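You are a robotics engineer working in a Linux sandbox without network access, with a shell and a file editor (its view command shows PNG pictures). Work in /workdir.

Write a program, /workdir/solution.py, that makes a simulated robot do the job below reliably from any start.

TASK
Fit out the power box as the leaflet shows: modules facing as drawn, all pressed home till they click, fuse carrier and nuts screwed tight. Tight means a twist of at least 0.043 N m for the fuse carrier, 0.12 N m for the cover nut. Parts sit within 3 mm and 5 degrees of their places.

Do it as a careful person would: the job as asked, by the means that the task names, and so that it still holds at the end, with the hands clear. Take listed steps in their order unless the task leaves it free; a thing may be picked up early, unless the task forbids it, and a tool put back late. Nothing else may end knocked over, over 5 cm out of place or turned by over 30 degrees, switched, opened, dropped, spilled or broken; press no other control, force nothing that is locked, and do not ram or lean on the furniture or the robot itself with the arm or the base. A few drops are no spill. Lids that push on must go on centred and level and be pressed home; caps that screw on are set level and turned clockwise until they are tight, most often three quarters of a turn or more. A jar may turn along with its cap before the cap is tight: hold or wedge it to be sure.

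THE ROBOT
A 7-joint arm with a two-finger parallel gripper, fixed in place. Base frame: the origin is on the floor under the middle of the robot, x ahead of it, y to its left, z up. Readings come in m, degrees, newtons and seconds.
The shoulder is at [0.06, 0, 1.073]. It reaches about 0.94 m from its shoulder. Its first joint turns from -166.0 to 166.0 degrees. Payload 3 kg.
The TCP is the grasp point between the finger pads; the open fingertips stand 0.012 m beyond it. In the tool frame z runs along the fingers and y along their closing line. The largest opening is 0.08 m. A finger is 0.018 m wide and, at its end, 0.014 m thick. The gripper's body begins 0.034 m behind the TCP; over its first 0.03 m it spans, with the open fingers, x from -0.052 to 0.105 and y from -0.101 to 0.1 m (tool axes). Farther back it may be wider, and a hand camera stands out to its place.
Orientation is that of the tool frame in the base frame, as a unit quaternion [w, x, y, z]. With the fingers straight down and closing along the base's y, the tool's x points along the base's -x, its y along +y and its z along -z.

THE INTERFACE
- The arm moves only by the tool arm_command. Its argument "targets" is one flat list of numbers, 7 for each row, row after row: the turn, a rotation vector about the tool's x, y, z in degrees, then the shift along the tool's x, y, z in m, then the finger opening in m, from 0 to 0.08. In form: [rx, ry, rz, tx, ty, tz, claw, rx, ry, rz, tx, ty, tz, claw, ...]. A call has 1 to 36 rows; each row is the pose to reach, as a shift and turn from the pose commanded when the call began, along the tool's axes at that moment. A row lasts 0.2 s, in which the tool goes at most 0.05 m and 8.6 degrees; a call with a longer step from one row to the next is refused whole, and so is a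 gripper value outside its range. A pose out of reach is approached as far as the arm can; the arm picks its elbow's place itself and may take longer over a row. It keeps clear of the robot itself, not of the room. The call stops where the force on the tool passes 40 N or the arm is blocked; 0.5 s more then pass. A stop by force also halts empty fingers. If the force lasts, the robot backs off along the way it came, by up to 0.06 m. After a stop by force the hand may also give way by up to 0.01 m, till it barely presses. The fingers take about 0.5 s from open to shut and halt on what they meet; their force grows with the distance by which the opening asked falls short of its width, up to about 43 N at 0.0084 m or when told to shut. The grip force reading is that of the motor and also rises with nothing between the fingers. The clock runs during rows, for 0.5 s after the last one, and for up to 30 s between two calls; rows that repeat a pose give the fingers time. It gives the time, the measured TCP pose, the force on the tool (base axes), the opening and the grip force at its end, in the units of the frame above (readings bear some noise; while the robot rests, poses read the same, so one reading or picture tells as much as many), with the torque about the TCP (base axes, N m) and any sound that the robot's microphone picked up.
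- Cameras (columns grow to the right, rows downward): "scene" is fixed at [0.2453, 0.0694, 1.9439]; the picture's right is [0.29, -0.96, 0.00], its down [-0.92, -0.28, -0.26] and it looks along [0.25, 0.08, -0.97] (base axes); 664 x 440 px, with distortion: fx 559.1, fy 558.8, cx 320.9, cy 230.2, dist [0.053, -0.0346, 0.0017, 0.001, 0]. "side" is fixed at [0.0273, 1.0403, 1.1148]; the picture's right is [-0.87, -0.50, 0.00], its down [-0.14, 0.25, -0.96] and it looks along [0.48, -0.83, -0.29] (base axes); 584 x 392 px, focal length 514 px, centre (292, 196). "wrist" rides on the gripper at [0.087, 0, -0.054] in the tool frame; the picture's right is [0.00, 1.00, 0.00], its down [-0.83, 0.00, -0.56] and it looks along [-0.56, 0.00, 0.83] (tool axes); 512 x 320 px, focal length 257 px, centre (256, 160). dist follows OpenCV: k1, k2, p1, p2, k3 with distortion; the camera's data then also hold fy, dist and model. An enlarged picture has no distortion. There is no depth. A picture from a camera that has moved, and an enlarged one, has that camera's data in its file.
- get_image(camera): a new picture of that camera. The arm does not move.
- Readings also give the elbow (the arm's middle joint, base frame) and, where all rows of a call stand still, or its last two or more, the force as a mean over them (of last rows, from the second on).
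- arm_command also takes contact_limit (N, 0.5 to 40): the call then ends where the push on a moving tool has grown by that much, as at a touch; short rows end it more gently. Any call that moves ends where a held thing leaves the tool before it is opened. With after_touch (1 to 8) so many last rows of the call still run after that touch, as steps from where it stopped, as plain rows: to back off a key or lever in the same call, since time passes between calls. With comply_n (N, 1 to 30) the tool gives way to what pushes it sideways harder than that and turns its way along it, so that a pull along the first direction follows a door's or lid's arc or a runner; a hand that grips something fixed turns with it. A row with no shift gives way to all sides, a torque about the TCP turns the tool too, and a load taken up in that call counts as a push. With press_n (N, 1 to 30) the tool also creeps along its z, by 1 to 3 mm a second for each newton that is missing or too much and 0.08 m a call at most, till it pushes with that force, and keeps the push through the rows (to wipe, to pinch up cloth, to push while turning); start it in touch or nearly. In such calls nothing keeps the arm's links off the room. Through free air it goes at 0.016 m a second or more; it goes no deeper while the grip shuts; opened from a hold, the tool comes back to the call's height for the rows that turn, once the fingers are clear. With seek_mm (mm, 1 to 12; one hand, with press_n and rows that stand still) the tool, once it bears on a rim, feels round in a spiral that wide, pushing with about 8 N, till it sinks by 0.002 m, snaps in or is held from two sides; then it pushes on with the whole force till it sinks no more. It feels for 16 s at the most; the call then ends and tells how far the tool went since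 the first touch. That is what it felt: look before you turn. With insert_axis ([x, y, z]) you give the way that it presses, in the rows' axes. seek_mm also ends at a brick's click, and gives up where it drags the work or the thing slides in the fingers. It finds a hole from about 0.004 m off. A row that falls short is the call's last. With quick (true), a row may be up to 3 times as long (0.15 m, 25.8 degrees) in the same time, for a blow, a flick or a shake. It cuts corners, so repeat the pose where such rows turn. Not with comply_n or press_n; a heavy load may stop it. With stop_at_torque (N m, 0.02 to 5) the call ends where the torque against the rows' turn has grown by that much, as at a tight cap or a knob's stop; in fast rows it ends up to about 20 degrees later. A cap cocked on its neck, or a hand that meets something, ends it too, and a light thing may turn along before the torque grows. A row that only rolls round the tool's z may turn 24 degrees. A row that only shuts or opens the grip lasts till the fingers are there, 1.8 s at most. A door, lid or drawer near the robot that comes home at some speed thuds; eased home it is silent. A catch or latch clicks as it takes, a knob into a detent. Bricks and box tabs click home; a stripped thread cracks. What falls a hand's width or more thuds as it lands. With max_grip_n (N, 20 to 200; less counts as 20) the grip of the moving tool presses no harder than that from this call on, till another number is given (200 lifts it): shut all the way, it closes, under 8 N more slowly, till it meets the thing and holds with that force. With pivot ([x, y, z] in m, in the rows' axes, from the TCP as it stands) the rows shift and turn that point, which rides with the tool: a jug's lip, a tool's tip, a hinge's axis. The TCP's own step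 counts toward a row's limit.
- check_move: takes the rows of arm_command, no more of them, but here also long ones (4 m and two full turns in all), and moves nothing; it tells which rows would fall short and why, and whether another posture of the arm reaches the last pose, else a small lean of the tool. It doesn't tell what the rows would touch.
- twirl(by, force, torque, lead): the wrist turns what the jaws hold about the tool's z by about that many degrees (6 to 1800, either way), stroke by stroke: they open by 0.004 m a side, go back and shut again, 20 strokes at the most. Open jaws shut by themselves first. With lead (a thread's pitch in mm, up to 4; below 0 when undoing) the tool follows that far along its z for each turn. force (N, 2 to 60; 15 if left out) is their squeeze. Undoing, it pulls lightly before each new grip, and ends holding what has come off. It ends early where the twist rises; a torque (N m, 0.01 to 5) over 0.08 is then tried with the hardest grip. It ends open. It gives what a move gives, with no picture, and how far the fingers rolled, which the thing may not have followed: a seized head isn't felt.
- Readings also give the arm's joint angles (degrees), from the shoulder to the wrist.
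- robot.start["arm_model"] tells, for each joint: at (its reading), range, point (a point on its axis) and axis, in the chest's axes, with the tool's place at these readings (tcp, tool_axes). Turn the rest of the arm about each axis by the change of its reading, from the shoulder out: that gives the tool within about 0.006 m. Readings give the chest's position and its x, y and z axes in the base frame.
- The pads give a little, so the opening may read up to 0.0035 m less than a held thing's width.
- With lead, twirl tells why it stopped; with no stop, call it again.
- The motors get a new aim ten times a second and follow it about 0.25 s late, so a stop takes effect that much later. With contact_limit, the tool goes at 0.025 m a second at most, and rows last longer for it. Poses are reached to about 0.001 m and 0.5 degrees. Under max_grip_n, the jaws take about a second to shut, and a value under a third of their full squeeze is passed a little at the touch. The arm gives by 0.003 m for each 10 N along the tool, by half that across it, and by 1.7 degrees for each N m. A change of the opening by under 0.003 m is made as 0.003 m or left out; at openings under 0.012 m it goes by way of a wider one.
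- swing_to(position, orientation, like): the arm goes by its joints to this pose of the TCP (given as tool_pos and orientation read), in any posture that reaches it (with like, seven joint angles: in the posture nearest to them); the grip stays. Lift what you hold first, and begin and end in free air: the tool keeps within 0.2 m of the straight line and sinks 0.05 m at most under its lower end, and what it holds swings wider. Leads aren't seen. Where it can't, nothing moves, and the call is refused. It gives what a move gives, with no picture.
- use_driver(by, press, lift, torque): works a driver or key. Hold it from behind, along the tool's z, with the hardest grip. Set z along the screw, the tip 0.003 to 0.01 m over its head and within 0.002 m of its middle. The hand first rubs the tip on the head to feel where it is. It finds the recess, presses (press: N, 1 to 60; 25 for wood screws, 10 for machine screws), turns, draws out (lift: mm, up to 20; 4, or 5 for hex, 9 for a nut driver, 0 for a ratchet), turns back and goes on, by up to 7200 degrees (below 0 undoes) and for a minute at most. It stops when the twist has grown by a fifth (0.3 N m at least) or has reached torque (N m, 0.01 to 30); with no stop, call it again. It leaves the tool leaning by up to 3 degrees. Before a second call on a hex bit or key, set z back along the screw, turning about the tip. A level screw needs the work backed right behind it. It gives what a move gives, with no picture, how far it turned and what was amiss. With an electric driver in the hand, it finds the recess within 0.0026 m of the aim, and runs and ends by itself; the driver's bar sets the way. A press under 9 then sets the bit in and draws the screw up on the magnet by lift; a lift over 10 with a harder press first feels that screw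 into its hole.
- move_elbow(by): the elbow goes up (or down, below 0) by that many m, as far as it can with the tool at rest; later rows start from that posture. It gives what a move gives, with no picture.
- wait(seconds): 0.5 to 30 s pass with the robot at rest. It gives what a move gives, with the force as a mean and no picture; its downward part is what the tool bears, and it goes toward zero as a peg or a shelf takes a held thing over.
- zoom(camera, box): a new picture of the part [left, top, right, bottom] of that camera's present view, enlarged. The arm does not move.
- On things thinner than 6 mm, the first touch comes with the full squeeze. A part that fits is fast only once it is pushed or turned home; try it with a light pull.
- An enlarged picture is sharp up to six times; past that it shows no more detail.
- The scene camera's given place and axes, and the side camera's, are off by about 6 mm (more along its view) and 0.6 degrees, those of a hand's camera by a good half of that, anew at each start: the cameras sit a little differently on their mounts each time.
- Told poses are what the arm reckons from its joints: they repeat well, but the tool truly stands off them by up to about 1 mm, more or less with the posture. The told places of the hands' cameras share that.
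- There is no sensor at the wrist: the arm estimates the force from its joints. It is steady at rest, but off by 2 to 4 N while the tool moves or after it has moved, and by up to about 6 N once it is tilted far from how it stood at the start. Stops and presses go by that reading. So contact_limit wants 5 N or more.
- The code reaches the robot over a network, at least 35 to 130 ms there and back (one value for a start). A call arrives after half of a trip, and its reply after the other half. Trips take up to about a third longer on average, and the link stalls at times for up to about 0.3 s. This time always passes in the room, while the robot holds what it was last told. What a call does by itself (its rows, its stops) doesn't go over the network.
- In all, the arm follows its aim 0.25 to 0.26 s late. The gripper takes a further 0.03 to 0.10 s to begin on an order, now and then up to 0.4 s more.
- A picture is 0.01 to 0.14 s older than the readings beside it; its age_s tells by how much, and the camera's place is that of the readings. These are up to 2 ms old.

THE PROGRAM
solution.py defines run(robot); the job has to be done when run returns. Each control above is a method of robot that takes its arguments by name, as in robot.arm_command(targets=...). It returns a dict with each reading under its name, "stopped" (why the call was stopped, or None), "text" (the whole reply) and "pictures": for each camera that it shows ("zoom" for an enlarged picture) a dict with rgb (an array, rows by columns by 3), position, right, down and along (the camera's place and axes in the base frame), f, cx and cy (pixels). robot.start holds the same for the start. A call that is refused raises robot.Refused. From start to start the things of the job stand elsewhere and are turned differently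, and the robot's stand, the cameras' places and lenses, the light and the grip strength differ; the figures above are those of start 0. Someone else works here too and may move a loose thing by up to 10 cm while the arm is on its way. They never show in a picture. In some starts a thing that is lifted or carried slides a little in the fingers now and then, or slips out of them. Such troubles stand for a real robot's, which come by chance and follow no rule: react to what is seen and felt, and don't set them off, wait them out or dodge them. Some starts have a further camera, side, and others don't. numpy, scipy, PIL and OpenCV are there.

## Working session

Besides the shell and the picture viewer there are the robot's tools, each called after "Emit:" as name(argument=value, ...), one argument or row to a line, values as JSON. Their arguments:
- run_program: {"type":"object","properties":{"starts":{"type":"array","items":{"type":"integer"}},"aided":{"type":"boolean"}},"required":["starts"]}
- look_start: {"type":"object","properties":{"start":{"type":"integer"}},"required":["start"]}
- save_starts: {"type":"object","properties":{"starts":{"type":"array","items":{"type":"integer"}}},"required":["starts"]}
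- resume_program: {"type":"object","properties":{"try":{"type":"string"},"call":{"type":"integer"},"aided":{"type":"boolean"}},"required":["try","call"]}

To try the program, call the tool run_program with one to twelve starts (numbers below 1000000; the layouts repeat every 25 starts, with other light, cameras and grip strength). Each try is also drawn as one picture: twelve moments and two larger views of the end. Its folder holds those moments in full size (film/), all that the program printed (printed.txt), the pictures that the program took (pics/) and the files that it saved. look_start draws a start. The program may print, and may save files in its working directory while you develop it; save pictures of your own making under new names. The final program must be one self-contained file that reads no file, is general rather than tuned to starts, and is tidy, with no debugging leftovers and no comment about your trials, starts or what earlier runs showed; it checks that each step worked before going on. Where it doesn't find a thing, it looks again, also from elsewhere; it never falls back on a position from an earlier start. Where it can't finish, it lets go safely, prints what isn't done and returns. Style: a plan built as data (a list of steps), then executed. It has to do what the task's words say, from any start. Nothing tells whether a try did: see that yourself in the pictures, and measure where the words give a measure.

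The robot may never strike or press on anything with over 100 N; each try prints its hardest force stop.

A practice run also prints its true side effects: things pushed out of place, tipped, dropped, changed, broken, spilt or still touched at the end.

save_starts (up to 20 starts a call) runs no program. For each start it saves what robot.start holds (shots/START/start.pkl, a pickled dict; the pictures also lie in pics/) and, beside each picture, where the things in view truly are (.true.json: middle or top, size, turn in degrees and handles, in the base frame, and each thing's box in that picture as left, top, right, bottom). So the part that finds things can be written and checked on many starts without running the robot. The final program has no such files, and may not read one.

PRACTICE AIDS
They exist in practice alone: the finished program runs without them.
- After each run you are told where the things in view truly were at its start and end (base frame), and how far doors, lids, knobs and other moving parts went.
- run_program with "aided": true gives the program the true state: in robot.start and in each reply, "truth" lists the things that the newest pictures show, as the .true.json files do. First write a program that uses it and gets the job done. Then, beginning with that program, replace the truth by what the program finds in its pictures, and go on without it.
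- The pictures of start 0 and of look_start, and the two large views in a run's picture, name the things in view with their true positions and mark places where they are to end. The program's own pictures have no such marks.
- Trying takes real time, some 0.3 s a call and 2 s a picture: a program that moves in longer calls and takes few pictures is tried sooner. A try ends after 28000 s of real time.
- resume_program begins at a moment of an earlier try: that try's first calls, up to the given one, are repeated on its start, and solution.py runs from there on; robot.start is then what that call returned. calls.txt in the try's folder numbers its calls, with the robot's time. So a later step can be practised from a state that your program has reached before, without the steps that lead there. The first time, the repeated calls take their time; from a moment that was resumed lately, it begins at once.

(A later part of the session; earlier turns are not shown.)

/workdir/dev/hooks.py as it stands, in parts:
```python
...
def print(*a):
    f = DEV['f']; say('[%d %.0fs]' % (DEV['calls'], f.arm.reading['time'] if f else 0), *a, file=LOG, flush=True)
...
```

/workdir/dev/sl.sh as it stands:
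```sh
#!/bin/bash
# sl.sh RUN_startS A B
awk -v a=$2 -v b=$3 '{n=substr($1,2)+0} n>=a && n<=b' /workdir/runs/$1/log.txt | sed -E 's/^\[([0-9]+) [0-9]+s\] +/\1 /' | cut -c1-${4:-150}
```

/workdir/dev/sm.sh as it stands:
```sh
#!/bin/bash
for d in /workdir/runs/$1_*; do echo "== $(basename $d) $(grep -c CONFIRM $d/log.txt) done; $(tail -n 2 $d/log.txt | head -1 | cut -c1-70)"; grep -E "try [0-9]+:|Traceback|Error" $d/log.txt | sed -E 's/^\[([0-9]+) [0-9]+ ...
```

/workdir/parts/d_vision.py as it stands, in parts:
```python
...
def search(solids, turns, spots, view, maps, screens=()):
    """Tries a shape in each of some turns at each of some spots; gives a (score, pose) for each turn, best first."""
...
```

Emit:
run_program(
  starts=[92,93,94,95,96,97,98,99,100,101,102,103],
)

```text
start 92: the program ran to its end; ended at 1586 s after 782 calls; force stops 0; side effects: none; picture: runs/043_start92/film.png
truly, at the start (base frame, m): cover plate middle [0.796, 0.079, 0.753], turned 137.0 degrees; socket module middle [0.364, 0.455, 0.756], turned 75.0 degrees; switch module middle [0.384, 0.57, 0.75], turned -145.0 degrees; socket module middle [0.247, 0.679, 0.756], turned 82.0 degrees; switch module middle [0.211, 0.462, 0.75], turned -86.0 degrees; dimmer module middle [0.15, 0.529, 0.76], turned 14.0 degrees; fuse module middle [0.288, 0.505, 0.751], turned 135.0 degrees; blank module middle [0.255, 0.405, 0.75], turned 170.0 degrees; main switch module middle [0.255, 0.806, 0.75], turned -130.0 degrees; lamp module middle [0.366, 0.803, 0.751], turned 119.0 degrees; charger module middle [0.371, 0.684, 0.75], turned 64.0 degrees; charger module middle [0.319, 0.357, 0.75], turned -23.0 degrees; data module middle [0.489, 0.587, 0.75], turned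 135.0 degrees; data module middle [0.397, 0.29, 0.75], turned -142.0 degrees; dimmer knob middle [0.549, 0.132, 0.776], turned -146.0 degrees; lamp lens middle [0.574, 0.095, 0.774], turned -146.0 degrees
truly, at the end (base frame, m): cover plate middle [0.525, 0.384, 0.798], turned 135.0 degrees; socket module middle [0.504, 0.46, 0.781], turned -45.0 degrees; switch module middle [0.578, 0.388, 0.783], turned -45.0 degrees; socket module middle [0.553, 0.412, 0.781], turned -45.0 degrees; switch module middle [0.529, 0.437, 0.783], turned -45.0 degrees; dimmer module middle [0.602, 0.363, 0.786], turned -45.0 degrees; fuse module middle [0.441, 0.413, 0.781], turned 135.0 degrees; blank module middle [0.457, 0.398, 0.781], turned 135.0 degrees; main switch module middle [0.474, 0.381, 0.783], turned -45.0 degrees; lamp module middle [0.49, 0.365, 0.784], turned -45.0 degrees; charger module middle [0.523, 0.333, 0.781], turned 135.0 degrees; charger module middle [0.506, 0.349, 0.781], turned -45.0 degrees; data module middle [0.555, 0.3, 0.781], turned -45.0 degrees; data module middle [0.539, 0.316, 0.781], turned -45.0 degrees; dimmer knob middle [0.602, 0.363, 0.805], turned -148.0 degrees; lamp lens middle [0.49, 0.365, 0.804], turned -71.0 degrees

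start 93: the program ran to its end; ended at 1388 s after 681 calls; force stops 0; side effects: none; picture: runs/043_start93/film.png
truly, at the start (base frame, m): cover plate middle [0.735, 0.249, 0.753], turned -131.0 degrees; socket module middle [0.387, 0.68, 0.756], turned 111.0 degrees; switch module middle [0.116, 0.533, 0.75], turned 135.0 degrees; socket module middle [0.431, 0.259, 0.756], turned -34.0 degrees; switch module middle [0.343, 0.391, 0.75], turned 23.0 degrees; dimmer module middle [0.198, 0.546, 0.76], turned 155.0 degrees; fuse module middle [0.41, 0.491, 0.752], turned 110.0 degrees; blank module middle [0.149, 0.688, 0.75], turned 105.0 degrees; main switch module middle [0.229, 0.709, 0.75], turned -114.0 degrees; lamp module middle [0.185, 0.794, 0.751], turned 94.0 degrees; charger module middle [0.091, 0.614, 0.75], turned -101.0 degrees; charger module middle [0.515, 0.582, 0.75], turned -17.0 degrees; data module middle [0.348, 0.607, 0.75], turned 85.0 degrees; data module middle [0.316, 0.783, 0.75], turned -87.0 degrees; dimmer knob middle [0.502, 0.153, 0.776], turned -124.0 degrees; lamp lens middle [0.539, 0.127, 0.774], turned -124.0 degrees
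truly, at the end (base frame, m): cover plate middle [0.526, 0.385, 0.798], turned -45.0 degrees; socket module middle [0.553, 0.412, 0.781], turned -45.0 degrees; switch module middle [0.578, 0.388, 0.783], turned -45.0 degrees; socket module middle [0.504, 0.46, 0.781], turned -45.0 degrees; switch module middle [0.529, 0.436, 0.783], turned -45.0 degrees; dimmer module middle [0.602, 0.363, 0.786], turned -45.0 degrees; fuse module middle [0.441, 0.413, 0.781], turned -45.0 degrees; blank module middle [0.458, 0.397, 0.781], turned 135.0 degrees; main switch module middle [0.474, 0.381, 0.783], turned -45.0 degrees; lamp module middle [0.49, 0.365, 0.784], turned 135.0 degrees; charger module middle [0.506, 0.349, 0.781], turned -45.0 degrees; charger module middle [0.523, 0.332, 0.781], turned -45.0 degrees; data module middle [0.539, 0.316, 0.781], turned -45.0 degrees; data module middle [0.555, 0.3, 0.781], turned -45.0 degrees; dimmer knob middle [0.602, 0.363, 0.805], turned -95.0 degrees; lamp lens middle [0.49, 0.365, 0.804], turned -19.0 degrees

start 94: the program ran to its end; ended at 1501 s after 663 calls; force stops 0; side effects: none; picture: runs/043_start94/film.png
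truly, at the start (base frame, m): cover plate middle [0.62, -0.305, 0.753], turned 179.0 degrees; socket module middle [0.597, 0.461, 0.756], turned 101.0 degrees; switch module middle [0.486, 0.375, 0.75], turned 83.0 degrees; socket module middle [0.354, 0.322, 0.756], turned -48.0 degrees; switch module middle [0.534, 0.16, 0.75], turned 33.0 degrees; dimmer module middle [0.458, 0.216, 0.76], turned -66.0 degrees; fuse module middle [0.689, 0.347, 0.751], turned 9.0 degrees; blank module middle [0.373, -0.092, 0.75], turned -80.0 degrees; main switch module middle [0.414, 0.48, 0.75], turned -177.0 degrees; lamp module middle [0.348, 0.112, 0.751], turned 22.0 degrees; charger module middle [0.345, 0.468, 0.75], turned -136.0 degrees; charger module middle [0.342, -0.028, 0.75], turned -118.0 degrees; data module middle [0.586, 0.258, 0.75], turned -37.0 degrees; data module middle [0.605, 0.108, 0.75], turned -173.0 degrees; dimmer knob middle [0.367, -0.169, 0.776], turned 174.0 degrees; lamp lens middle [0.362, -0.213, 0.774], turned 174.0 degrees
truly, at the end (base frame, m): cover plate middle [0.493, 0.0, 0.798], turned -90.0 degrees; socket module middle [0.532, 0.0, 0.781], turned -90.0 degrees; switch module middle [0.533, -0.035, 0.783], turned -90.0 degrees; socket module middle [0.532, 0.069, 0.781], turned -90.0 degrees; switch module middle [0.533, 0.034, 0.784], turned -90.0 degrees; dimmer module middle [0.532, -0.069, 0.786], turned -90.0 degrees; fuse module middle [0.454, 0.08, 0.781], turned 90.0 degrees; blank module middle [0.455, 0.057, 0.781], turned 90.0 degrees; main switch module middle [0.455, 0.034, 0.783], turned -90.0 degrees; lamp module middle [0.455, 0.011, 0.784], turned -90.0 degrees; charger module middle [0.455, -0.035, 0.781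], turned -90.0 degrees; charger module middle [0.455, -0.012, 0.781], turned -90.0 degrees; data module middle [0.455, -0.081, 0.781], turned -90.0 degrees; data module middle [0.455, -0.058, 0.781], turned -90.0 degrees; dimmer knob middle [0.532, -0.069, 0.805], turned -157.0 degrees; lamp lens middle [0.455, 0.011, 0.804], turned -66.0 degrees

start 95: the program ran to its end; ended at 1403 s after 657 calls; force stops 0; side effects: none; picture: runs/043_start95/film.png
truly, at the start (base frame, m): cover plate middle [0.737, 0.252, 0.753], turned -76.0 degrees; socket module middle [0.375, 0.601, 0.756], turned -108.0 degrees; switch module middle [0.253, 0.834, 0.75], turned 134.0 degrees; socket module middle [0.109, 0.76, 0.756], turned 131.0 degrees; switch module middle [0.18, 0.631, 0.75], turned 0.0 degrees; dimmer module middle [-0.021, 0.771, 0.76], turned -150.0 degrees; fuse module middle [-0.064, 0.707, 0.751], turned 143.0 degrees; blank module middle [0.033, 0.44, 0.75], turned 135.0 degrees; main switch module middle [0.227, 0.304, 0.75], turned -112.0 degrees; lamp module middle [0.249, 0.586, 0.751], turned -20.0 degrees; charger module middle [0.136, 0.567, 0.75], turned -30.0 degrees; charger module middle [0.219, 0.717, 0.75], turned 50.0 degrees; data module middle [0.173, 0.493, 0.75], turned -61.0 degrees; data module middle [0.024, 0.588, 0.75], turned -2.0 degrees; dimmer knob middle [0.4, 0.166, 0.776], turned -135.0 degrees; lamp lens middle [0.432, 0.134, 0.774], turned -135.0 degrees
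truly, at the end (base frame, m): cover plate middle [0.349, 0.42, 0.798], turned -45.0 degrees; socket module middle [0.327, 0.496, 0.781], turned -45.0 degrees; switch module middle [0.401, 0.423, 0.783], turned -45.0 degrees; socket module middle [0.376, 0.447, 0.781], turned -45.0 degrees; switch module middle [0.352, 0.472, 0.783], turned -45.0 degrees; dimmer module middle [0.425, 0.398, 0.786], turned -45.0 degrees; fuse module middle [0.264, 0.449, 0.781], turned 135.0 degrees; blank module middle [0.281, 0.433, 0.781], turned 135.0 degrees; main switch module middle [0.297, 0.417, 0.783], turned -45.0 degrees; lamp module middle [0.313, 0.4, 0.784], turned 135.0 degrees; charger module middle [0.33, 0.384, 0.781], turned -45.0 degrees; charger module middle [0.346, 0.368, 0.781], turned 135.0 degrees; data module middle [0.362, 0.351, 0.781], turned -45.0 degrees; data module middle [0.378, 0.335, 0.781], turned -45.0 degrees; dimmer knob middle [0.425, 0.398, 0.805], turned -156.0 degrees; lamp lens middle [0.313, 0.4, 0.804], turned -15.0 degrees

start 96: the program ran to its end; ended at 1702 s after 844 calls; force stops 0; side effects: none; picture: runs/043_start96/film.png
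truly, at the start (base frame, m): cover plate middle [0.761, 0.273, 0.753], turned 17.0 degrees; socket module middle [0.241, 0.699, 0.756], turned -55.0 degrees; switch module middle [0.239, 0.816, 0.75], turned -177.0 degrees; socket module middle [0.108, 0.83, 0.756], turned -105.0 degrees; switch module middle [0.323, 0.245, 0.75], turned -159.0 degrees; dimmer module middle [0.062, 0.648, 0.76], turned 46.0 degrees; fuse module middle [0.142, 0.561, 0.751], turned 154.0 degrees; blank module middle [0.04, 0.744, 0.75], turned 31.0 degrees; main switch module middle [0.338, 0.775, 0.75], turned 102.0 degrees; lamp module middle [0.154, 0.436, 0.751], turned 100.0 degrees; charger module middle [0.02, 0.583, 0.75], turned 49.0 degrees; charger module middle [0.38, 0.635, 0.75], turned -133.0 degrees; data module middle [0.216, 0.354, 0.75], turned 150.0 degrees; data module middle [0.116, 0.689, 0.75], turned 73.0 degrees; dimmer knob middle [0.442, 0.214, 0.776], turned -140.0 degrees; lamp lens middle [0.47, 0.18, 0.774], turned -140.0 degrees
truly, at the end (base frame, m): cover plate middle [0.384, 0.455, 0.798], turned -45.0 degrees; socket module middle [0.363, 0.531, 0.781], turned -45.0 degrees; switch module middle [0.436, 0.458, 0.783], turned -45.0 degrees; socket module middle [0.411, 0.482, 0.781], turned -45.0 degrees; switch module middle [0.387, 0.507, 0.783], turned -44.0 degrees; dimmer module middle [0.46, 0.434, 0.786], turned -45.0 degrees; fuse module middle [0.299, 0.484, 0.781], turned 135.0 degrees; blank module middle [0.316, 0.468, 0.781], turned -45.0 degrees; main switch module middle [0.332, 0.452, 0.783], turned -45.0 degrees; lamp module middle [0.349, 0.436, 0.784], turned 135.0 degrees; charger module middle [0.365, 0.419, 0.781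], turned 135.0 degrees; charger module middle [0.381, 0.403, 0.781], turned -45.0 degrees; data module middle [0.397, 0.387, 0.781], turned -45.0 degrees; data module middle [0.414, 0.371, 0.781], turned -45.0 degrees; dimmer knob middle [0.46, 0.434, 0.805], turned -159.0 degrees; lamp lens middle [0.349, 0.436, 0.804], turned -80.0 degrees

start 97: the program ran to its end; ended at 1440 s after 701 calls; force stops 0; side effects: none; picture: runs/043_start97/film.png
truly, at the start (base frame, m): cover plate middle [0.09, -0.69, 0.753], turned 64.0 degrees; socket module middle [0.599, -0.085, 0.756], turned -60.0 degrees; switch module middle [0.659, -0.023, 0.75], turned -173.0 degrees; socket module middle [0.471, -0.259, 0.756], turned -175.0 degrees; switch module middle [0.389, -0.073, 0.75], turned 4.0 degrees; dimmer module middle [0.668, -0.213, 0.76], turned -91.0 degrees; fuse module middle [0.368, -0.196, 0.751], turned -52.0 degrees; blank module middle [0.157, -0.291, 0.75], turned -179.0 degrees; main switch module middle [0.614, 0.025, 0.75], turned -63.0 degrees; lamp module middle [0.2, -0.178, 0.751], turned -151.0 degrees; charger module middle [0.511, -0.011, 0.75], turned -27.0 degrees; charger module middle [0.445, 0.03, 0.75], turned 74.0 degrees; data module middle [0.546, -0.204, 0.75], turned 14.0 degrees; data module middle [0.526, -0.317, 0.75], turned 179.0 degrees; dimmer knob middle [0.017, -0.438, 0.776], turned 125.0 degrees; lamp lens middle [-0.02, -0.464, 0.774], turned 125.0 degrees
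truly, at the end (base frame, m): cover plate middle [0.314, -0.384, 0.798], turned -135.0 degrees; socket module middle [0.341, -0.412, 0.781], turned -135.0 degrees; switch module middle [0.317, -0.436, 0.783], turned -135.0 degrees; socket module middle [0.39, -0.363, 0.781], turned -135.0 degrees; switch module middle [0.366, -0.387, 0.783], turned -135.0 degrees; dimmer module middle [0.292, -0.46, 0.786], turned -135.0 degrees; fuse module middle [0.343, -0.299, 0.781], turned 45.0 degrees; blank module middle [0.327, -0.316, 0.781], turned 45.0 degrees; main switch module middle [0.31, -0.332, 0.783], turned -135.0 degrees; lamp module middle [0.294, -0.349, 0.784], turned -135.0 degrees; charger module middle [0.262, -0.381, 0.781], turned 45.0 degrees; charger module middle [0.278, -0.365, 0.781], turned 45.0 degrees; data module middle [0.245, -0.397, 0.781], turned -135.0 degrees; data module middle [0.229, -0.414, 0.781], turned -135.0 degrees; dimmer knob middle [0.292, -0.46, 0.805], turned 140.0 degrees; lamp lens middle [0.294, -0.349, 0.804], turned -100.0 degrees

start 98: the program ran to its end; ended at 1543 s after 731 calls; force stops 0; side effects: none; picture: runs/043_start98/film.png
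truly, at the start (base frame, m): cover plate middle [0.66, -0.173, 0.753], turned -83.0 degrees; socket module middle [0.482, 0.109, 0.756], turned 143.0 degrees; switch module middle [0.681, 0.356, 0.75], turned -53.0 degrees; socket module middle [0.605, 0.37, 0.756], turned 85.0 degrees; switch module middle [0.465, 0.21, 0.75], turned 141.0 degrees; dimmer module middle [0.76, 0.548, 0.76], turned -169.0 degrees; fuse module middle [0.537, 0.486, 0.751], turned 173.0 degrees; blank module middle [0.674, 0.446, 0.75], turned 20.0 degrees; main switch module middle [0.766, 0.373, 0.75], turned 124.0 degrees; lamp module middle [0.745, 0.181, 0.751], turned -176.0 degrees; charger module middle [0.673, 0.561, 0.75], turned 26.0 degrees; charger module middle [0.47, 0.31, 0.75], turned -120.0 degrees; data module middle [0.565, 0.605, 0.75], turned 109.0 degrees; data module middle [0.462, 0.395, 0.75], turned -154.0 degrees; dimmer knob middle [0.52, 0.019, 0.776], turned -179.0 degrees; lamp lens middle [0.52, -0.026, 0.774], turned -179.0 degrees
truly, at the end (base frame, m): cover plate middle [0.644, 0.149, 0.798], turned -90.0 degrees; socket module middle [0.682, 0.219, 0.781], turned -90.0 degrees; switch module middle [0.683, 0.115, 0.783], turned -90.0 degrees; socket module middle [0.682, 0.15, 0.781], turned -90.0 degrees; switch module middle [0.683, 0.184, 0.783], turned -90.0 degrees; dimmer module middle [0.682, 0.081, 0.786], turned -90.0 degrees; fuse module middle [0.604, 0.23, 0.781], turned 90.0 degrees; blank module middle [0.605, 0.207, 0.781], turned 90.0 degrees; main switch module middle [0.605, 0.184, 0.783], turned -91.0 degrees; lamp module middle [0.605, 0.161, 0.784], turned 90.0 degrees; charger module middle [0.605, 0.115, 0.781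], turned 90.0 degrees; charger module middle [0.605, 0.138, 0.781], turned -90.0 degrees; data module middle [0.605, 0.069, 0.781], turned -90.0 degrees; data module middle [0.605, 0.092, 0.781], turned -90.0 degrees; dimmer knob middle [0.682, 0.081, 0.805], turned -148.0 degrees; lamp lens middle [0.605, 0.161, 0.804], turned 164.0 degrees

start 99: the program ran to its end; ended at 1588 s after 785 calls; force stops 0; side effects: none; picture: runs/043_start99/film.png
truly, at the start (base frame, m): cover plate middle [0.623, -0.205, 0.753], turned -86.0 degrees; socket module middle [0.557, 0.355, 0.756], turned -171.0 degrees; switch module middle [0.562, 0.643, 0.75], turned 39.0 degrees; socket module middle [0.503, 0.469, 0.756], turned 135.0 degrees; switch module middle [0.462, 0.037, 0.75], turned 147.0 degrees; dimmer module middle [0.717, 0.572, 0.76], turned -48.0 degrees; fuse module middle [0.511, 0.284, 0.751], turned -91.0 degrees; blank module middle [0.801, 0.31, 0.75], turned -161.0 degrees; main switch module middle [0.776, 0.48, 0.75], turned -151.0 degrees; lamp module middle [0.699, 0.247, 0.751], turned -139.0 degrees; charger module middle [0.423, 0.372, 0.75], turned 125.0 degrees; charger module middle [0.625, 0.327, 0.75], turned 125.0 degrees; data module middle [0.412, 0.273, 0.75], turned 145.0 degrees; data module middle [0.658, 0.415, 0.75], turned -109.0 degrees; dimmer knob middle [0.393, -0.048, 0.776], turned -153.0 degrees; lamp lens middle [0.414, -0.088, 0.774], turned -153.0 degrees
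truly, at the end (base frame, m): cover plate middle [0.593, 0.101, 0.798], turned -90.0 degrees; socket module middle [0.632, 0.169, 0.781], turned -90.0 degrees; switch module middle [0.633, 0.066, 0.783], turned -90.0 degrees; socket module middle [0.632, 0.1, 0.781], turned -90.0 degrees; switch module middle [0.633, 0.135, 0.783], turned -90.0 degrees; dimmer module middle [0.632, 0.031, 0.786], turned -90.0 degrees; fuse module middle [0.554, 0.18, 0.781], turned 90.0 degrees; blank module middle [0.555, 0.158, 0.781], turned 90.0 degrees; main switch module middle [0.555, 0.134, 0.783], turned -90.0 degrees; lamp module middle [0.555, 0.111, 0.784], turned -90.0 degrees; charger module middle [0.555, 0.088, 0.781], turned 90.0 degrees; charger module middle [0.555, 0.065, 0.781], turned 90.0 degrees; data module middle [0.555, 0.043, 0.781], turned -90.0 degrees; data module middle [0.555, 0.019, 0.781], turned -90.0 degrees; dimmer knob middle [0.632, 0.031, 0.805], turned -160.0 degrees; lamp lens middle [0.554, 0.111, 0.804], turned -48.0 degrees

start 100: the program ran to its end; ended at 1471 s after 713 calls; force stops 0; side effects: none; picture: runs/043_start100/film.png
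truly, at the start (base frame, m): cover plate middle [0.726, -0.257, 0.753], turned -70.0 degrees; socket module middle [0.352, 0.405, 0.756], turned 13.0 degrees; switch module middle [0.624, 0.351, 0.75], turned 65.0 degrees; socket module middle [0.396, 0.306, 0.756], turned 17.0 degrees; switch module middle [0.664, 0.512, 0.75], turned 39.0 degrees; dimmer module middle [0.498, 0.424, 0.76], turned -27.0 degrees; fuse module middle [0.631, 0.26, 0.751], turned 90.0 degrees; blank module middle [0.401, 0.034, 0.75], turned -12.0 degrees; main switch module middle [0.333, 0.564, 0.75], turned 72.0 degrees; lamp module middle [0.411, 0.612, 0.751], turned 23.0 degrees; charger module middle [0.609, 0.433, 0.75], turned -114.0 degrees; charger module middle [0.814, 0.406, 0.75], turned 42.0 degrees; data module middle [0.426, 0.528, 0.75], turned -60.0 degrees; data module middle [0.349, 0.494, 0.75], turned -104.0 degrees; dimmer knob middle [0.441, -0.129, 0.776], turned 157.0 degrees; lamp lens middle [0.423, -0.17, 0.774], turned 157.0 degrees
truly, at the end (base frame, m): cover plate middle [0.543, 0.1, 0.798], turned -90.0 degrees; socket module middle [0.582, 0.1, 0.781], turned -90.0 degrees; switch module middle [0.583, 0.135, 0.783], turned -90.0 degrees; socket module middle [0.582, 0.169, 0.781], turned -90.0 degrees; switch module middle [0.582, 0.066, 0.784], turned -90.0 degrees; dimmer module middle [0.582, 0.031, 0.786], turned -90.0 degrees; fuse module middle [0.504, 0.18, 0.781], turned 90.0 degrees; blank module middle [0.505, 0.157, 0.781], turned 90.0 degrees; main switch module middle [0.504, 0.135, 0.783], turned -90.0 degrees; lamp module middle [0.505, 0.111, 0.784], turned 90.0 degrees; charger module middle [0.505, 0.088, 0.781], turned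 90.0 degrees; charger module middle [0.505, 0.065, 0.781], turned -90.0 degrees; data module middle [0.505, 0.019, 0.781], turned -90.0 degrees; data module middle [0.504, 0.043, 0.781], turned -90.0 degrees; dimmer knob middle [0.582, 0.031, 0.805], turned 156.0 degrees; lamp lens middle [0.505, 0.111, 0.804], turned -128.0 degrees

start 101: the program ran to its end; ended at 1491 s after 711 calls; force stops 1, the hardest at 40 N; side effects: none; picture: runs/043_start101/film.png
truly, at the start (base frame, m): cover plate middle [0.13, -0.588, 0.753], turned -137.0 degrees; socket module middle [0.273, -0.208, 0.756], turned 96.0 degrees; switch module middle [0.478, -0.262, 0.75], turned -127.0 degrees; socket module middle [0.639, -0.176, 0.756], turned -61.0 degrees; switch module middle [0.415, -0.054, 0.75], turned -171.0 degrees; dimmer module middle [0.783, -0.262, 0.76], turned 115.0 degrees; fuse module middle [0.313, -0.128, 0.751], turned -160.0 degrees; blank module middle [0.587, -0.244, 0.75], turned 40.0 degrees; main switch module middle [0.588, -0.354, 0.75], turned -166.0 degrees; lamp module middle [0.517, -0.026, 0.751], turned -147.0 degrees; charger module middle [0.446, 0.027, 0.75], turned -152.0 degrees; charger module middle [0.701, -0.101, 0.75], turned -63.0 degrees; data module middle [0.722, 0.013, 0.75], turned 162.0 degrees; data module middle [0.554, -0.171, 0.75], turned -38.0 degrees; dimmer knob middle [0.042, -0.364, 0.776], turned 151.0 degrees; lamp lens middle [0.02, -0.404, 0.774], turned 151.0 degrees
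truly, at the end (base frame, m): cover plate middle [0.349, -0.349, 0.798], turned -135.0 degrees; socket module middle [0.425, -0.327, 0.781], turned -135.0 degrees; switch module middle [0.352, -0.401, 0.783], turned -135.0 degrees; socket module middle [0.376, -0.376, 0.781], turned -135.0 degrees; switch module middle [0.401, -0.352, 0.783], turned -135.0 degrees; dimmer module middle [0.327, -0.425, 0.786], turned -135.0 degrees; fuse module middle [0.378, -0.264, 0.781], turned 45.0 degrees; blank module middle [0.362, -0.281, 0.781], turned 45.0 degrees; main switch module middle [0.346, -0.297, 0.783], turned -135.0 degrees; lamp module middle [0.33, -0.313, 0.784], turned -135.0 degrees; charger module middle [0.313, -0.33, 0.781], turned -135.0 degrees; charger module middle [0.297, -0.346, 0.781], turned 45.0 degrees; data module middle [0.265, -0.378, 0.781], turned -135.0 degrees; data module middle [0.281, -0.362, 0.781], turned -135.0 degrees; dimmer knob middle [0.327, -0.425, 0.805], turned 156.0 degrees; lamp lens middle [0.33, -0.313, 0.804], turned -105.0 degrees

start 102: the program ran to its end; ended at 1503 s after 763 calls; force stops 0; side effects: none; picture: runs/043_start102/film.png
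truly, at the start (base frame, m): cover plate middle [0.727, -0.416, 0.753], turned 0.0 degrees; socket module middle [0.656, 0.145, 0.756], turned -167.0 degrees; switch module middle [0.487, 0.403, 0.75], turned 93.0 degrees; socket module middle [0.435, 0.184, 0.756], turned -116.0 degrees; switch module middle [0.491, -0.159, 0.75], turned 32.0 degrees; dimmer module middle [0.72, 0.428, 0.76], turned 5.0 degrees; fuse module middle [0.583, 0.156, 0.751], turned 119.0 degrees; blank module middle [0.752, 0.15, 0.75], turned -42.0 degrees; main switch module middle [0.629, 0.489, 0.75], turned -123.0 degrees; lamp module middle [0.707, 0.28, 0.751], turned 147.0 degrees; charger module middle [0.556, 0.38, 0.75], turned -110.0 degrees; charger module middle [0.784, 0.269, 0.75], turned -55.0 degrees; data module middle [0.741, 0.355, 0.75], turned 89.0 degrees; data module middle [0.442, 0.046, 0.75], turned 9.0 degrees; dimmer knob middle [0.504, -0.277, 0.776], turned -167.0 degrees; lamp lens middle [0.514, -0.321, 0.774], turned -167.0 degrees
truly, at the end (base frame, m): cover plate middle [0.643, -0.05, 0.798], turned 90.0 degrees; socket module middle [0.682, -0.05, 0.781], turned -90.0 degrees; switch module middle [0.683, -0.085, 0.783], turned -90.0 degrees; socket module middle [0.682, 0.019, 0.781], turned -90.0 degrees; switch module middle [0.682, -0.015, 0.783], turned -90.0 degrees; dimmer module middle [0.682, -0.119, 0.786], turned -90.0 degrees; fuse module middle [0.604, 0.03, 0.781], turned 90.0 degrees; blank module middle [0.605, 0.007, 0.781], turned 90.0 degrees; main switch module middle [0.605, -0.016, 0.783], turned -90.0 degrees; lamp module middle [0.605, -0.039, 0.784], turned 90.0 degrees; charger module middle [0.605, -0.062,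 0.781], turned 90.0 degrees; charger module middle [0.605, -0.085, 0.781], turned 90.0 degrees; data module middle [0.604, -0.131, 0.781], turned -90.0 degrees; data module middle [0.605, -0.108, 0.781], turned -90.0 degrees; dimmer knob middle [0.682, -0.119, 0.805], turned -166.0 degrees; lamp lens middle [0.605, -0.039, 0.804], turned -47.0 degrees

start 103: the program ran to its end; ended at 1508 s after 726 calls; force stops 0; side effects: none; picture: runs/043_start103/film.png
truly, at the start (base frame, m): cover plate middle [0.633, -0.323, 0.753], turned 114.0 degrees; socket module middle [0.684, 0.221, 0.756], turned -7.0 degrees; switch module middle [0.4, 0.449, 0.75], turned 145.0 degrees; socket module middle [0.666, 0.293, 0.756], turned -147.0 degrees; switch module middle [0.735, 0.119, 0.75], turned -8.0 degrees; dimmer module middle [0.465, 0.541, 0.76], turned -122.0 degrees; fuse module middle [0.84, 0.395, 0.751], turned 153.0 degrees; blank module middle [0.511, 0.213, 0.75], turned -154.0 degrees; main switch module middle [0.532, 0.304, 0.75], turned 60.0 degrees; lamp module middle [0.461, 0.115, 0.751], turned 34.0 degrees; charger module middle [0.685, 0.373, 0.75], turned 30.0 degrees; charger module middle [0.441, 0.291, 0.75], turned -172.0 degrees; data module middle [0.438, 0.36, 0.75], turned -157.0 degrees; data module middle [0.585, 0.223, 0.75], turned 108.0 degrees; dimmer knob middle [0.426, -0.083, 0.776], turned -175.0 degrees; lamp lens middle [0.43, -0.128, 0.774], turned -175.0 degrees
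truly, at the end (base frame, m): cover plate middle [0.594, 0.051, 0.798], turned 90.0 degrees; socket module middle [0.632, 0.119, 0.781], turned -90.0 degrees; switch module middle [0.633, 0.085, 0.783], turned -90.0 degrees; socket module middle [0.632, 0.05, 0.781], turned -90.0 degrees; switch module middle [0.633, 0.015, 0.783], turned -90.0 degrees; dimmer module middle [0.632, -0.019, 0.786], turned -90.0 degrees; fuse module middle [0.554, 0.13, 0.781], turned 90.0 degrees; blank module middle [0.555, 0.107, 0.781], turned 90.0 degrees; main switch module middle [0.555, 0.085, 0.783], turned -90.0 degrees; lamp module middle [0.555, 0.061, 0.784], turned 90.0 degrees; charger module middle [0.555, 0.015, 0.781], turned 90.0 degrees; charger module middle [0.555, 0.038, 0.781], turned 90.0 degrees; data module middle [0.555, -0.007, 0.781], turned -90.0 degrees; data module middle [0.555, -0.03, 0.781], turned -90.0 degrees; dimmer knob middle [0.632, -0.019, 0.805], turned -130.0 degrees; lamp lens middle [0.555, 0.061, 0.804], turned -85.0 degrees
```

```bash
cd /workdir; dev/sm.sh 043; for d in runs/043_*; do echo -n "$(grep -c "twirl" $d/log.txt)/$(grep -c "snap" $d/log.txt)/$(grep -c -i "crack\|pop\|thud" $d/log.txt) "; done; echo; grep -n -i "40 N\|force" runs/043_start101/log.txt | cut -c1-220; grep -c "CONFIRM" runs/043_start101/log.txt
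```

```text
== 043_start100 19 done; [711 1471s] The power box is fitted out.

== 043_start101 19 done; [711 1491s] The power box is fitted out.
126 socket, the held thing left the tool; the commanded pose is now th
== 043_start102 19 done; [763 1503s] The power box is fitted out.
177 switch, the held thing left the tool; the commanded pose is now th; 468 charger, the held thing left the tool; the commanded pose is now t
== 043_start103 19 done; [726 1508s] The power box is fitted out.

== 043_start92 19 done; [782 1586s] The power box is fitted out.
511 data, the jaws missed the data
== 043_start93 19 done; [681 1388s] The power box is fitted out.

== 043_start94 19 done; [663 1501s] The power box is fitted out.

== 043_start95 19 done; [657 1403s] The power box is fitted out.

== 043_start96 19 done; [844 1702s] The power box is fitted out.
70 switch, the held thing left the tool; the commanded pose is now the; 487 charger, the held thing left the tool; the commanded pose is now t; 727 nut, the held thing left the tool; the commanded pose is now the m (x1 more)
== 043_start97 19 done; [699 1440s] The power box is fitted out.
586 cover, the cover can't reach its place as it is held
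== 043_start98 19 done; [731 1543s] The power box is fitted out.
504 data, the held thing left the tool; the commanded pose is now the 
== 043_start99 19 done; [785 1588s] The power box is fitted out.
380 lamp, the jaws missed the lamp
11/15/0 11/15/0 11/15/1 11/15/0 11/15/0 11/15/0 11/15/0 11/15/0 11/15/1 11/15/0 11/15/0 11/15/0 
19
```

```bash
cd /workdir; dev/sl.sh 043_start97 572 625 190| grep -v REJ | grep -v "saw nut"; echo; grep -n "stopped" runs/043_start101/log.txt | grep -v "contact\|twist" | cut -c1-250 | head; grep -i "force\|hardest" runs/043_start101/printed.txt | head -3;  grep -h "   ease\|press 30" runs/043_start101/log.txt | sort -t'[' -k3 | cut -c1-120 | awk 'NR<6'
```

```text
572 touch short by 3.2 [ 1.6 -1.2  1.4]
573 press 15  [ 0.1 -0.1 -0.2] [-0.5  3.8 15.1]
574 press 22  [ 0.   0.  -0.1] [-1.7  6.3 22.1]
575 > arm_command  | snap
575 press 30  [-0.4  0.  -1. ] [-3.9  9.2 29.7]
578 ease [-3.9  9.2 29.7] [-0.5  2.   8.8] 0.1
580 box seen [-0.4, -0.3, -1.3, -0.0, 0.1, -0.1]
580 CONFIRM knob 744 (np.True_, np.True_) [-1.3 -0.1  1.5] [0.  0.3 0. ]
580 STEP 16 cover real 1484
582 saw cover 17777 [375.3, 57.9, -45.0, -161.1, 0.0, 0.0] 
584 touch short by -0.6 [-0.4 -0.2 -0.1]
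586 picked cover width 11.7 of 12.0 pitch 0 cost 0.2
586 cover, try 1: the cover can't reach its place as it is held
586 WITHDRAW cover 0.0117 [390.1, 62.1, 68.9, 18.4, -0.2, -179.9]
588 in hand [-17.1, -0.6, 25.0, 179.7, -0.3, 179.8] moved [-0.9  0.7 -0. ] [ 0.  -0.1  0.1] gain 292
593 touch short by 4.9 [0.5 0.4 1.8]
593 ease [0.5 0.4 1.8] [0.5 0.4 1.8] 0.0
595 set down [-375.0, -125.0, -45.0, -78.7, -0.0, 0.0] pitch -0
599 saw rack 40448 [335.4, -187.3, -17.0, 170.3, 0.0, 0.0] 

80:[126 196s] socket, try 1: the hand was stopped: stopped in row 4: the held thing left the tool; the commanded pose is now the measured one
[462 731s]    ease [ 0.   4.  17.2] [1.3 2.2 8.4] -0.8
[330 525s]    press 30  [ 0.1  0.  -4.1] [-8.2  4.6 27.2]
[51 76s]    ease [ 0.2 -0.8  1.8] [ 0.2 -0.8  1.8] 0.0
[707 1486s]    ease [ 0.6  1.  -1.2] [ 0.6  1.  -1.2] 0.0
[196 306s]    ease [ 1.2  0.7 -1. ] [ 1.2  0.7 -1. ] 0.0
```

```bash
cd /workdir; grep -h "     >" runs/043_start101/log.txt | sed -E 's/^\[[0-9]+ [0-9]+s\] +//; s/[0-9.]+/N/g' | cut -c1-110 | sort | uniq -c | sort -rn; grep -n -B4 -A4 "reached" runs/043_start101/log.txt | grep -v twirl | cut -c1-170 | head -30
```

```text
     15 > arm_command  | snap
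```

```bash
cd /workdir; grep -v "get_image\|zoom" runs/043_start101/calls.txt | grep -i "stop\|force" | grep -v "contact\|grown" | cut -c1-200 | head; head -3 runs/043_start101/calls.txt | cut -c1-200; grep -B3 -A2 "| snap" runs/043_start101/log.txt | awk '/press 30/{c++} {print}' | grep -E "ease \[" | cut -c1-100
```

```text
1 1.4 s swing_to
2 1.4 s get_image
3 3.8 s swing_to
[75 110s]    ease [-7.7  6.2 30.8] [-4.9  3.3  9.8] 0.0
[117 182s]    ease [-4.5  2.  16.4] [-2.4 -0.2  9.1] 0.0
[172 260s]    ease [-5.5  8.2 28.8] [-0.5  2.9  6.9] 0.0
[215 333s]    ease [-4.2  8.8 22.6] [-1.4  4.8  8.1] 0.0
[238 371s]    ease [-6.6 11.6 29.9] [-2.6  5.5  9.9] 0.0
[288 454s]    ease [-5.   9.4 22.9] [-1.7  6.3  8.2] 0.0
[332 527s]    ease [-8.2  4.6 27.2] [-0.9  0.6  5.1] -0.2
[363 576s]    ease [-1.7  8.1 24.5] [3.1 3.  2.8] 0.0
[394 626s]    ease [-5.1  3.8 20.2] [-1.7  0.2  4.2] -0.1
[425 674s]    ease [-3.1  4.  17. ] [-1.4  1.9  8.1] -0.1
[462 731s]    ease [ 0.   4.  17.2] [1.3 2.2 8.4] -0.8
[497 784s]    ease [-4.2  2.4 15.9] [-2.6  0.2  7.4] -1.1
[539 846s]    ease [-6.6  6.3 26.8] [-1.3  1.1  7.8] -0.1
[609 1021s]    ease [-3.7  3.3 13.5] [-2.7  2.1  8.2] 0.1
[639 1065s]    ease [-6.6  9.8 30.1] [-1.5  2.   8. ] 0.0
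```

```bash
cd /workdir; for r in "68 75" "166 172" "232 238" "632 639"; do dev/sl.sh 043_start101 $r 110; echo; done; dev/sl.sh 043_start96 725 800 130 | grep -v REJ | head -40
```

```text
68 box seen [-0.2, -0.1, -0.0, -0.0, -0.0, -0.1]
69 touch short by 2.5 [-0.5  0.   2.1]
70 press 15  [ 0.4  0.  -0.2] [-3.5  3.9 16.2]
71 press 22  [ 0.   0.  -0.1] [-5.   5.3 21.6]
72 > arm_command  | snap
72 press 30  [-0.2  0.3 -1. ] [-7.7  6.2 30.8]
75 ease [-7.7  6.2 30.8] [-4.9  3.3  9.8] 0.0

166 touch short by 1.9 [0.6 1.3 2. ]
167 press 15  [-0.1 -0.7 -0.2] [-2.5  5.2 14.3]
168 press 22  [-0.1  0.  -0.1] [-4.2  7.4 21.8]
169 > arm_command  | snap
169 press 30  [-0.3  0.2 -1. ] [-5.5  8.2 28.8]
172 ease [-5.5  8.2 28.8] [-0.5  2.9  6.9] 0.0

232 box seen [0.0, 0.2, -0.2, 0.0, -0.0, -0.0]
233 touch short by 2.6 [-0.9  4.2  1.2]
234 press 15  [ 0.4 -0.1 -0.2] [-4.2  8.2 15.9]
235 press 22  [ 0.  -0.1 -0.1] [-5.3  9.8 20.9]
236 > arm_command  | snap
236 press 30  [-0.1  0.4 -1.2] [-6.6 11.6 29.9]
238 ease [-6.6 11.6 29.9] [-2.6  5.5  9.9] 0.0

632 press 15  [ 0.2 -0.1 -0.2] [-2.6  4.5 14.6]
633 press 22  [-0.3 -0.3 -0.4] [-3.5  6.1 18.6]
634 press 30  [-0.1 -0.1 -0.4] [-5.5  9.2 29. ]
635 press 30  [0. 0. 0.] [-5.5  9.2 28.8]
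636 > arm_command  | snap
639 ease [-6.6  9.8 30.1] [-1.5  2.   8. ] 0.0

725 touch short by -0.5 [-0.8  0.4 -1.3]
727 nut, try 1: the hand was stopped: stopped in row 5: the held thing left the tool; the commanded pose is now the measured one
727 WITHDRAW nut 0.0 [344.4, -141.7, 90.0, 14.6, -0.0, 179.8]
731 saw rack 39142 [301.5, -136.9, -17.0, 174.6, -0.1, 0.1] 
732 saw nut 1023 [391.3, -144.9, -17.2, 44.9, 0.1, 0.1] 
733 saw nut 1099 [346.2, -140.6, -17.1, 44.9, 0.1, 0.0] 
739 SURVEY () missing []
739 STEP 17 nut real 1827
742 hollowness nut 0
742 saw nut 1228 [345.2, -140.9, -17.1, 45.0, 0.1, 0.1] 
744 saw nut 1199 [344.9, -140.2, -17.1, 45.0, 0.1, 0.1] 
746 touch short by -0.5 [-1.1 -0.9 -0.5]
748 picked nut width 15.7 of 17.5 pitch -0 cost 0.7
750 in hand [0.5, 0.3, 17.7, -105.2, -0.1, -179.9] moved [ 0.1  0.5 -0. ] [ 0.1 -0.   0. ] gain 35
752 in hand [0.2, 0.2, 17.7, -105.2, 0.6, -179.9] moved [-0.2 -0.3  0. ] [-0.   0.7 -0. ] gain 33
753 box seen [-0.6, 0.3, 0.8, -0.1, 0.0, -0.2]
755 in hand [0.6, 0.3, 17.7, -105.2, 1.0, -179.9] moved [0.2 0.3 0. ] [-0.   0.4 -0. ] gain 32
756 box seen [-0.8, 0.5, 0.6, -0.0, 0.0, -0.2]
757 touch short by 6.2 [0.2 0.7 1.2]
758 press 5  [0.  0.1 0. ] [-2.1 -2.3  3.8]
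759 twirl (360, 0.12, 0.8) sank 1.7 360.0 False
761 twirl (1080, 0.12, 0.2) sank 1.0 1010.0 False
763 twirl (1080, 0.12, 0.2) sank 2.5 774.0 True
764 twirl (45, 0.18, 0.2) sank -0.1 7.0 True
764 ease [ 0.8  0.4 -1. ] [ 0.8  0.4 -1. ] 0.0
766 box seen [-0.7, 0.3, 0.1, -0.1, -0.0, -0.0]
766 CONFIRM nut 1674 (np.True_, np.True_) [ 0.  -0.6  2.2] [-0.4  0.4 -0. ]
766 STEP 18 nut real 2110
768 hollowness nut 0
768 saw nut 1157 [389.9, -144.5, -17.2, 44.8, 0.1, 0.1] 
770 saw nut 1187 [389.5, -145.3, -17.2, 44.8, 0.1, 0.1] 
772 touch short by 0.3 [-0.6  0.1  2.1]
774 picked nut width 16.6 of 17.5 pitch -0 cost 0.6
775 > swing_to  | thud
775 SWING FAILED [  5.4  11.2   3.3 137.1  -0.6  31.9 -80.8] [ 40.9  14.4   2.6 127.4  -1.   37.9  -1. ] the hand was stopped: the
775 nut, try 1: the hand was stopped: the held thing left the tool; the commanded pose is now the measured one
775 WITHDRAW nut 0.0 [148.9, -9.3, 112.1, -83.6, 0.1, 179.8]
779 saw rack 40470 [301.5, -137.4, -17.0, 174.6, -0.1, 0.1] 
784 saw nut 1542 [221.8, 7.5, -36.2, 57.3, 86.5, -178.3] 
788 SURVEY () missing []
```

```bash
cd /workdir; python - <<'E'
import glob,re,collections
c=collections.Counter()
for f in glob.glob('runs/0[34][0234]_*/log.txt'):
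    L=open(f).read().split('\n'); kind=None; last=0
    for i,l in enumerate(L):
        m=re.search(r'STEP \d+ (.*) real',l)
        if m: kind=m.group(1)
        if '| snap' in l:
            n=int(re.match(r'\[(\d+)',l).group(1))
            nx=re.match(r'\[(\d+) \d+s\]\s+press (\d+)',L[i+1])
            if nx and int(nx.group(1))==n: how=nx.group(2)
            else:
                pv=[x for x in L[max(i-3,0):i] if 'press 30' in x]
                how='more%d'%(n-int(re.match(r'\[(\d+)',pv[-1]).group(1))) if pv else 'touch'
            c[(kind if kind in('lens','knob') else 'module',how)]+=1
for k in sorted(c): print(k,c[k])
E
```

```text
('knob', '15') 15
('knob', '22') 23
('knob', '30') 22
('knob', 'more1') 1
('knob', 'more2') 1
('lens', '15') 15
('lens', '22') 22
('lens', '30') 22
('lens', 'more1') 1
('lens', 'more2') 1
('lens', 'more3') 1
('module', '15') 8
('module', '22') 625
('module', '30') 210
('module', 'more1') 3
('module', 'more2') 5
('module', 'more3') 2
('module', 'more4') 1
```

```bash
cd /workdir; cat parts/*.py > /tmp/clean.py; python -m pyflakes /tmp/clean.py 2>&1 | head; python - <<'E'
import ast,re,collections
s=open('/tmp/clean.py').read(); t=ast.parse(s)
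names=[n.name for n in ast.walk(t) if isinstance(n,(ast.FunctionDef,ast.ClassDef))]
names+=[x.id for n in t.body if isinstance(n,ast.Assign) for tg in n.targets for x in ast.walk(tg) if isinstance(x,ast.Name)]
names+=[n.attr for n in ast.walk(t) if isinstance(n,ast.Attribute) and isinstance(n.ctx,ast.Store)]
print('rare',[n for n in set(names) if len(re.findall(r'\b'+n+r'\b',s))<2])
for f in ast.walk(t):
    if isinstance(f,ast.FunctionDef):
        st={n.id for n in ast.walk(f) if isinstance(n,ast.Name) and isinstance(n.ctx,ast.Store)}|{a.arg for a in f.args.args}
        ld={n.id for n in ast.walk(f) if isinstance(n,ast.Name) and isinstance(n.ctx,ast.Load)}
        u=st-ld-{'_','self'}
        if u: print(f.name,u)
L=s.split('\n'); print(len(L),[(k,sum(len(l)>k for l in L)) for k in (120,130,140,150)])
for i,l in enumerate(L):
    if len(l)>140: print(i+1,len(l),l.strip()[:200])
print([ (i+1) for i,l in enumerate(L) if l.startswith('# ---') and (L[i-1]!='' or L[i-2]!='' or L[i-3]=='')])
print([l.strip() for l in L if 'print(' in l or 'open(' in l])
E
```

```text
python3.13: No module named pyflakes
rare ['run']
lay {'step'}
1687 [(120, 73), (130, 24), (140, 5), (150, 1)]
684 141 seen = likeliest([Thing(thing.kind, fit(thing.solids, pose, second, near, reaches=(2, 1.2, 0))) for pose in poses], second, near)
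1028 147 rivals = [other for other in self.things if not other.mounted and max(other.radius, thing.radius) < 0.05 and overlap(thing, other) > 0.009]
1268 144 return above, cost + sum(distance < 0.02 and angle < 12 for distance, angle in (apart(goal, up(HOVER) @ tool) for goal in self.shunned))
1382 153 return refine(held.solids, guess, view, (.002, .001, rise, .015, .08, .015), [2 * scale, 1.2 * scale, 2.5, 2], screens, tool @ self.level)[0]
1437 145 if can_rest(self.held.pose, rest) and (ways := list(self.landings(part, self.held.pose, self.arm.width, rest, self.arm.joints))):
[343, 511]
['def is_open(cap, view):', 'mistaken = is_open(seen, view) != (seen.tilt > 90)', 'print(f"{name}, try {attempt + 1}: {trouble}")', 'print("Not done: " + ", ".join(step.kind for step in undone) if undone else "The power box is fitted out.")']
```

```bash
cd /workdir; grep -n '.\{131,\}' parts/*.py | sed 's/^parts\/\(..\)[a-z]*.py/\1/'
```

```text
c_:84:    "socket": module(45, "white", *[Solid("black", disc(d, FACE, x, y)) for d, x, y in ((8.6, 0, 11), (6.3, 9.5, -9), (6.3, -9.5, -9))]),
c_:120:FACINGS = {**dict.fromkeys(SQUARE, (0, 90, 180, 270)), **dict.fromkeys(("switch", "main switch", "data"), (0, 180))}    # unlike turns
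e_:133:            if not any(other.mounted and apart(other.pose, thing.pose @ shift(hole.points.mean(0)))[0] < 0.001 for other in things):
e_:162:    _, pose = search(thing.solids, (shift(-thing.middle) @ thing.pose)[None], patch(thing.middle, span, 0.002), view, maps, others)[0]
e_:163:    return likeliest([Thing(thing.kind, fit(thing.solids, pose, view, others, (.003, .003, .0001, .001, .001, .001)))], view, others)
e_:176:            seen = likeliest([Thing(thing.kind, fit(thing.solids, pose, second, near, reaches=(2, 1.2, 0))) for pose in poses], second, near)
e_:197:    poses = [fit(cover.solids, up(lift) @ cover.pose @ Rx(x) @ Ry(y), view, others, (.01, .01, .01, .1, .1, .05), (10, 7, 4, 2, 0))
e_:201:        pose = fit(cover.solids, shift(*pose[:2, 3], table) @ Rz(heading(pose[:, 0])), view, others, (.004, .004, .0001, .002, .002, .03))
f_:6:    (3, block((-85, -2, -2), (2, 71, 58)), .062), (4, block((-2, -2, -215), (2, 78, 1)), .06), (5, block((0, -8, 0), (88, 38, 10)), .05),
f_:109:        if norm((middle - (start + end) / 2)[:3, 3]) < 0.12 and middle[2, 3] > min(start[2, 3], end[2, 3]) - 0.025 and turning < 150:
g_:27:             ((.05, .05, 0), (0, .08, 0), (.12, .12, 0), (.12, 0, 0), (.2, .2, 0), (.32, .32, 0), (.08, .1, .07), (.08, .1, -.07))]
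g_:151:        self.tint += np.median(sample(view.tints, view.project(apply(self.box, patch([0, 0, -BOX_HEIGHT], .24, .02)))[None])[0], 0)
g_:159:        rivals = [other for other in self.things if not other.mounted and max(other.radius, thing.radius) < 0.05 and overlap(thing, other) > 0.009]
g_:236:                part = min(parts, key=lambda part: (part.middle[2] < self.table + 0.038, part.kind != kind, norm(part.middle - SHOULDER)))
g_:245:        poses = sorted((aim(cap.middle, yaw, 24, 0.2) for yaw in range(0, 360, 30)), key=lambda pose: apart(self.arm.pose, pose)[1])
h_:6:GRIP_HEIGHTS = {**dict.fromkeys(NARROW + SQUARE, .0135), "carrier": .015, "lens": .0145, "knob": .015, "nut": .018, "cover": .0255}
h_:66:            for line, point, cost in grip_lines(part) for side in (-90, 90) for pitch in (0, 15, -15, 25, -25, 35, -35, 45, 52, 60)]
h_:121:        return above, cost + sum(distance < 0.02 and angle < 12 for distance, angle in (apart(goal, up(HOVER) @ tool) for goal in self.shunned))
h_:128:        squared = np.ptp(span_along(part, part.pose[:3, abs(closing @ part.pose[:3, :3]).argmax()]))      # once the jaws have set it square
h_:235:            return refine(held.solids, guess, view, (.002, .001, rise, .015, .08, .015), [2 * scale, 1.2 * scale, 2.5, 2], screens, tool @ self.level)[0]
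h_:290:                if can_rest(self.held.pose, rest) and (ways := list(self.landings(part, self.held.pose, self.arm.width, rest, self.arm.joints))):
i_:29:        solids = BOX_TOP + [solid.moved(inv(self.box) @ thing.pose) for thing in mounted for solid in thing.solids if solid.paint != "body"]
i_:143:        guesses = [Thing(part.kind, fit(part.solids, up(height) @ pose, view, others, (.002, .002, .002, .03, .03, .03), (2, 1.2, 0)))
i_:193:    *[Step(kind, place, .020, .0165, "snap") for kind, place in zip(("socket", "switch", "socket", "switch", "dimmer"), BACK_ROW)],
```

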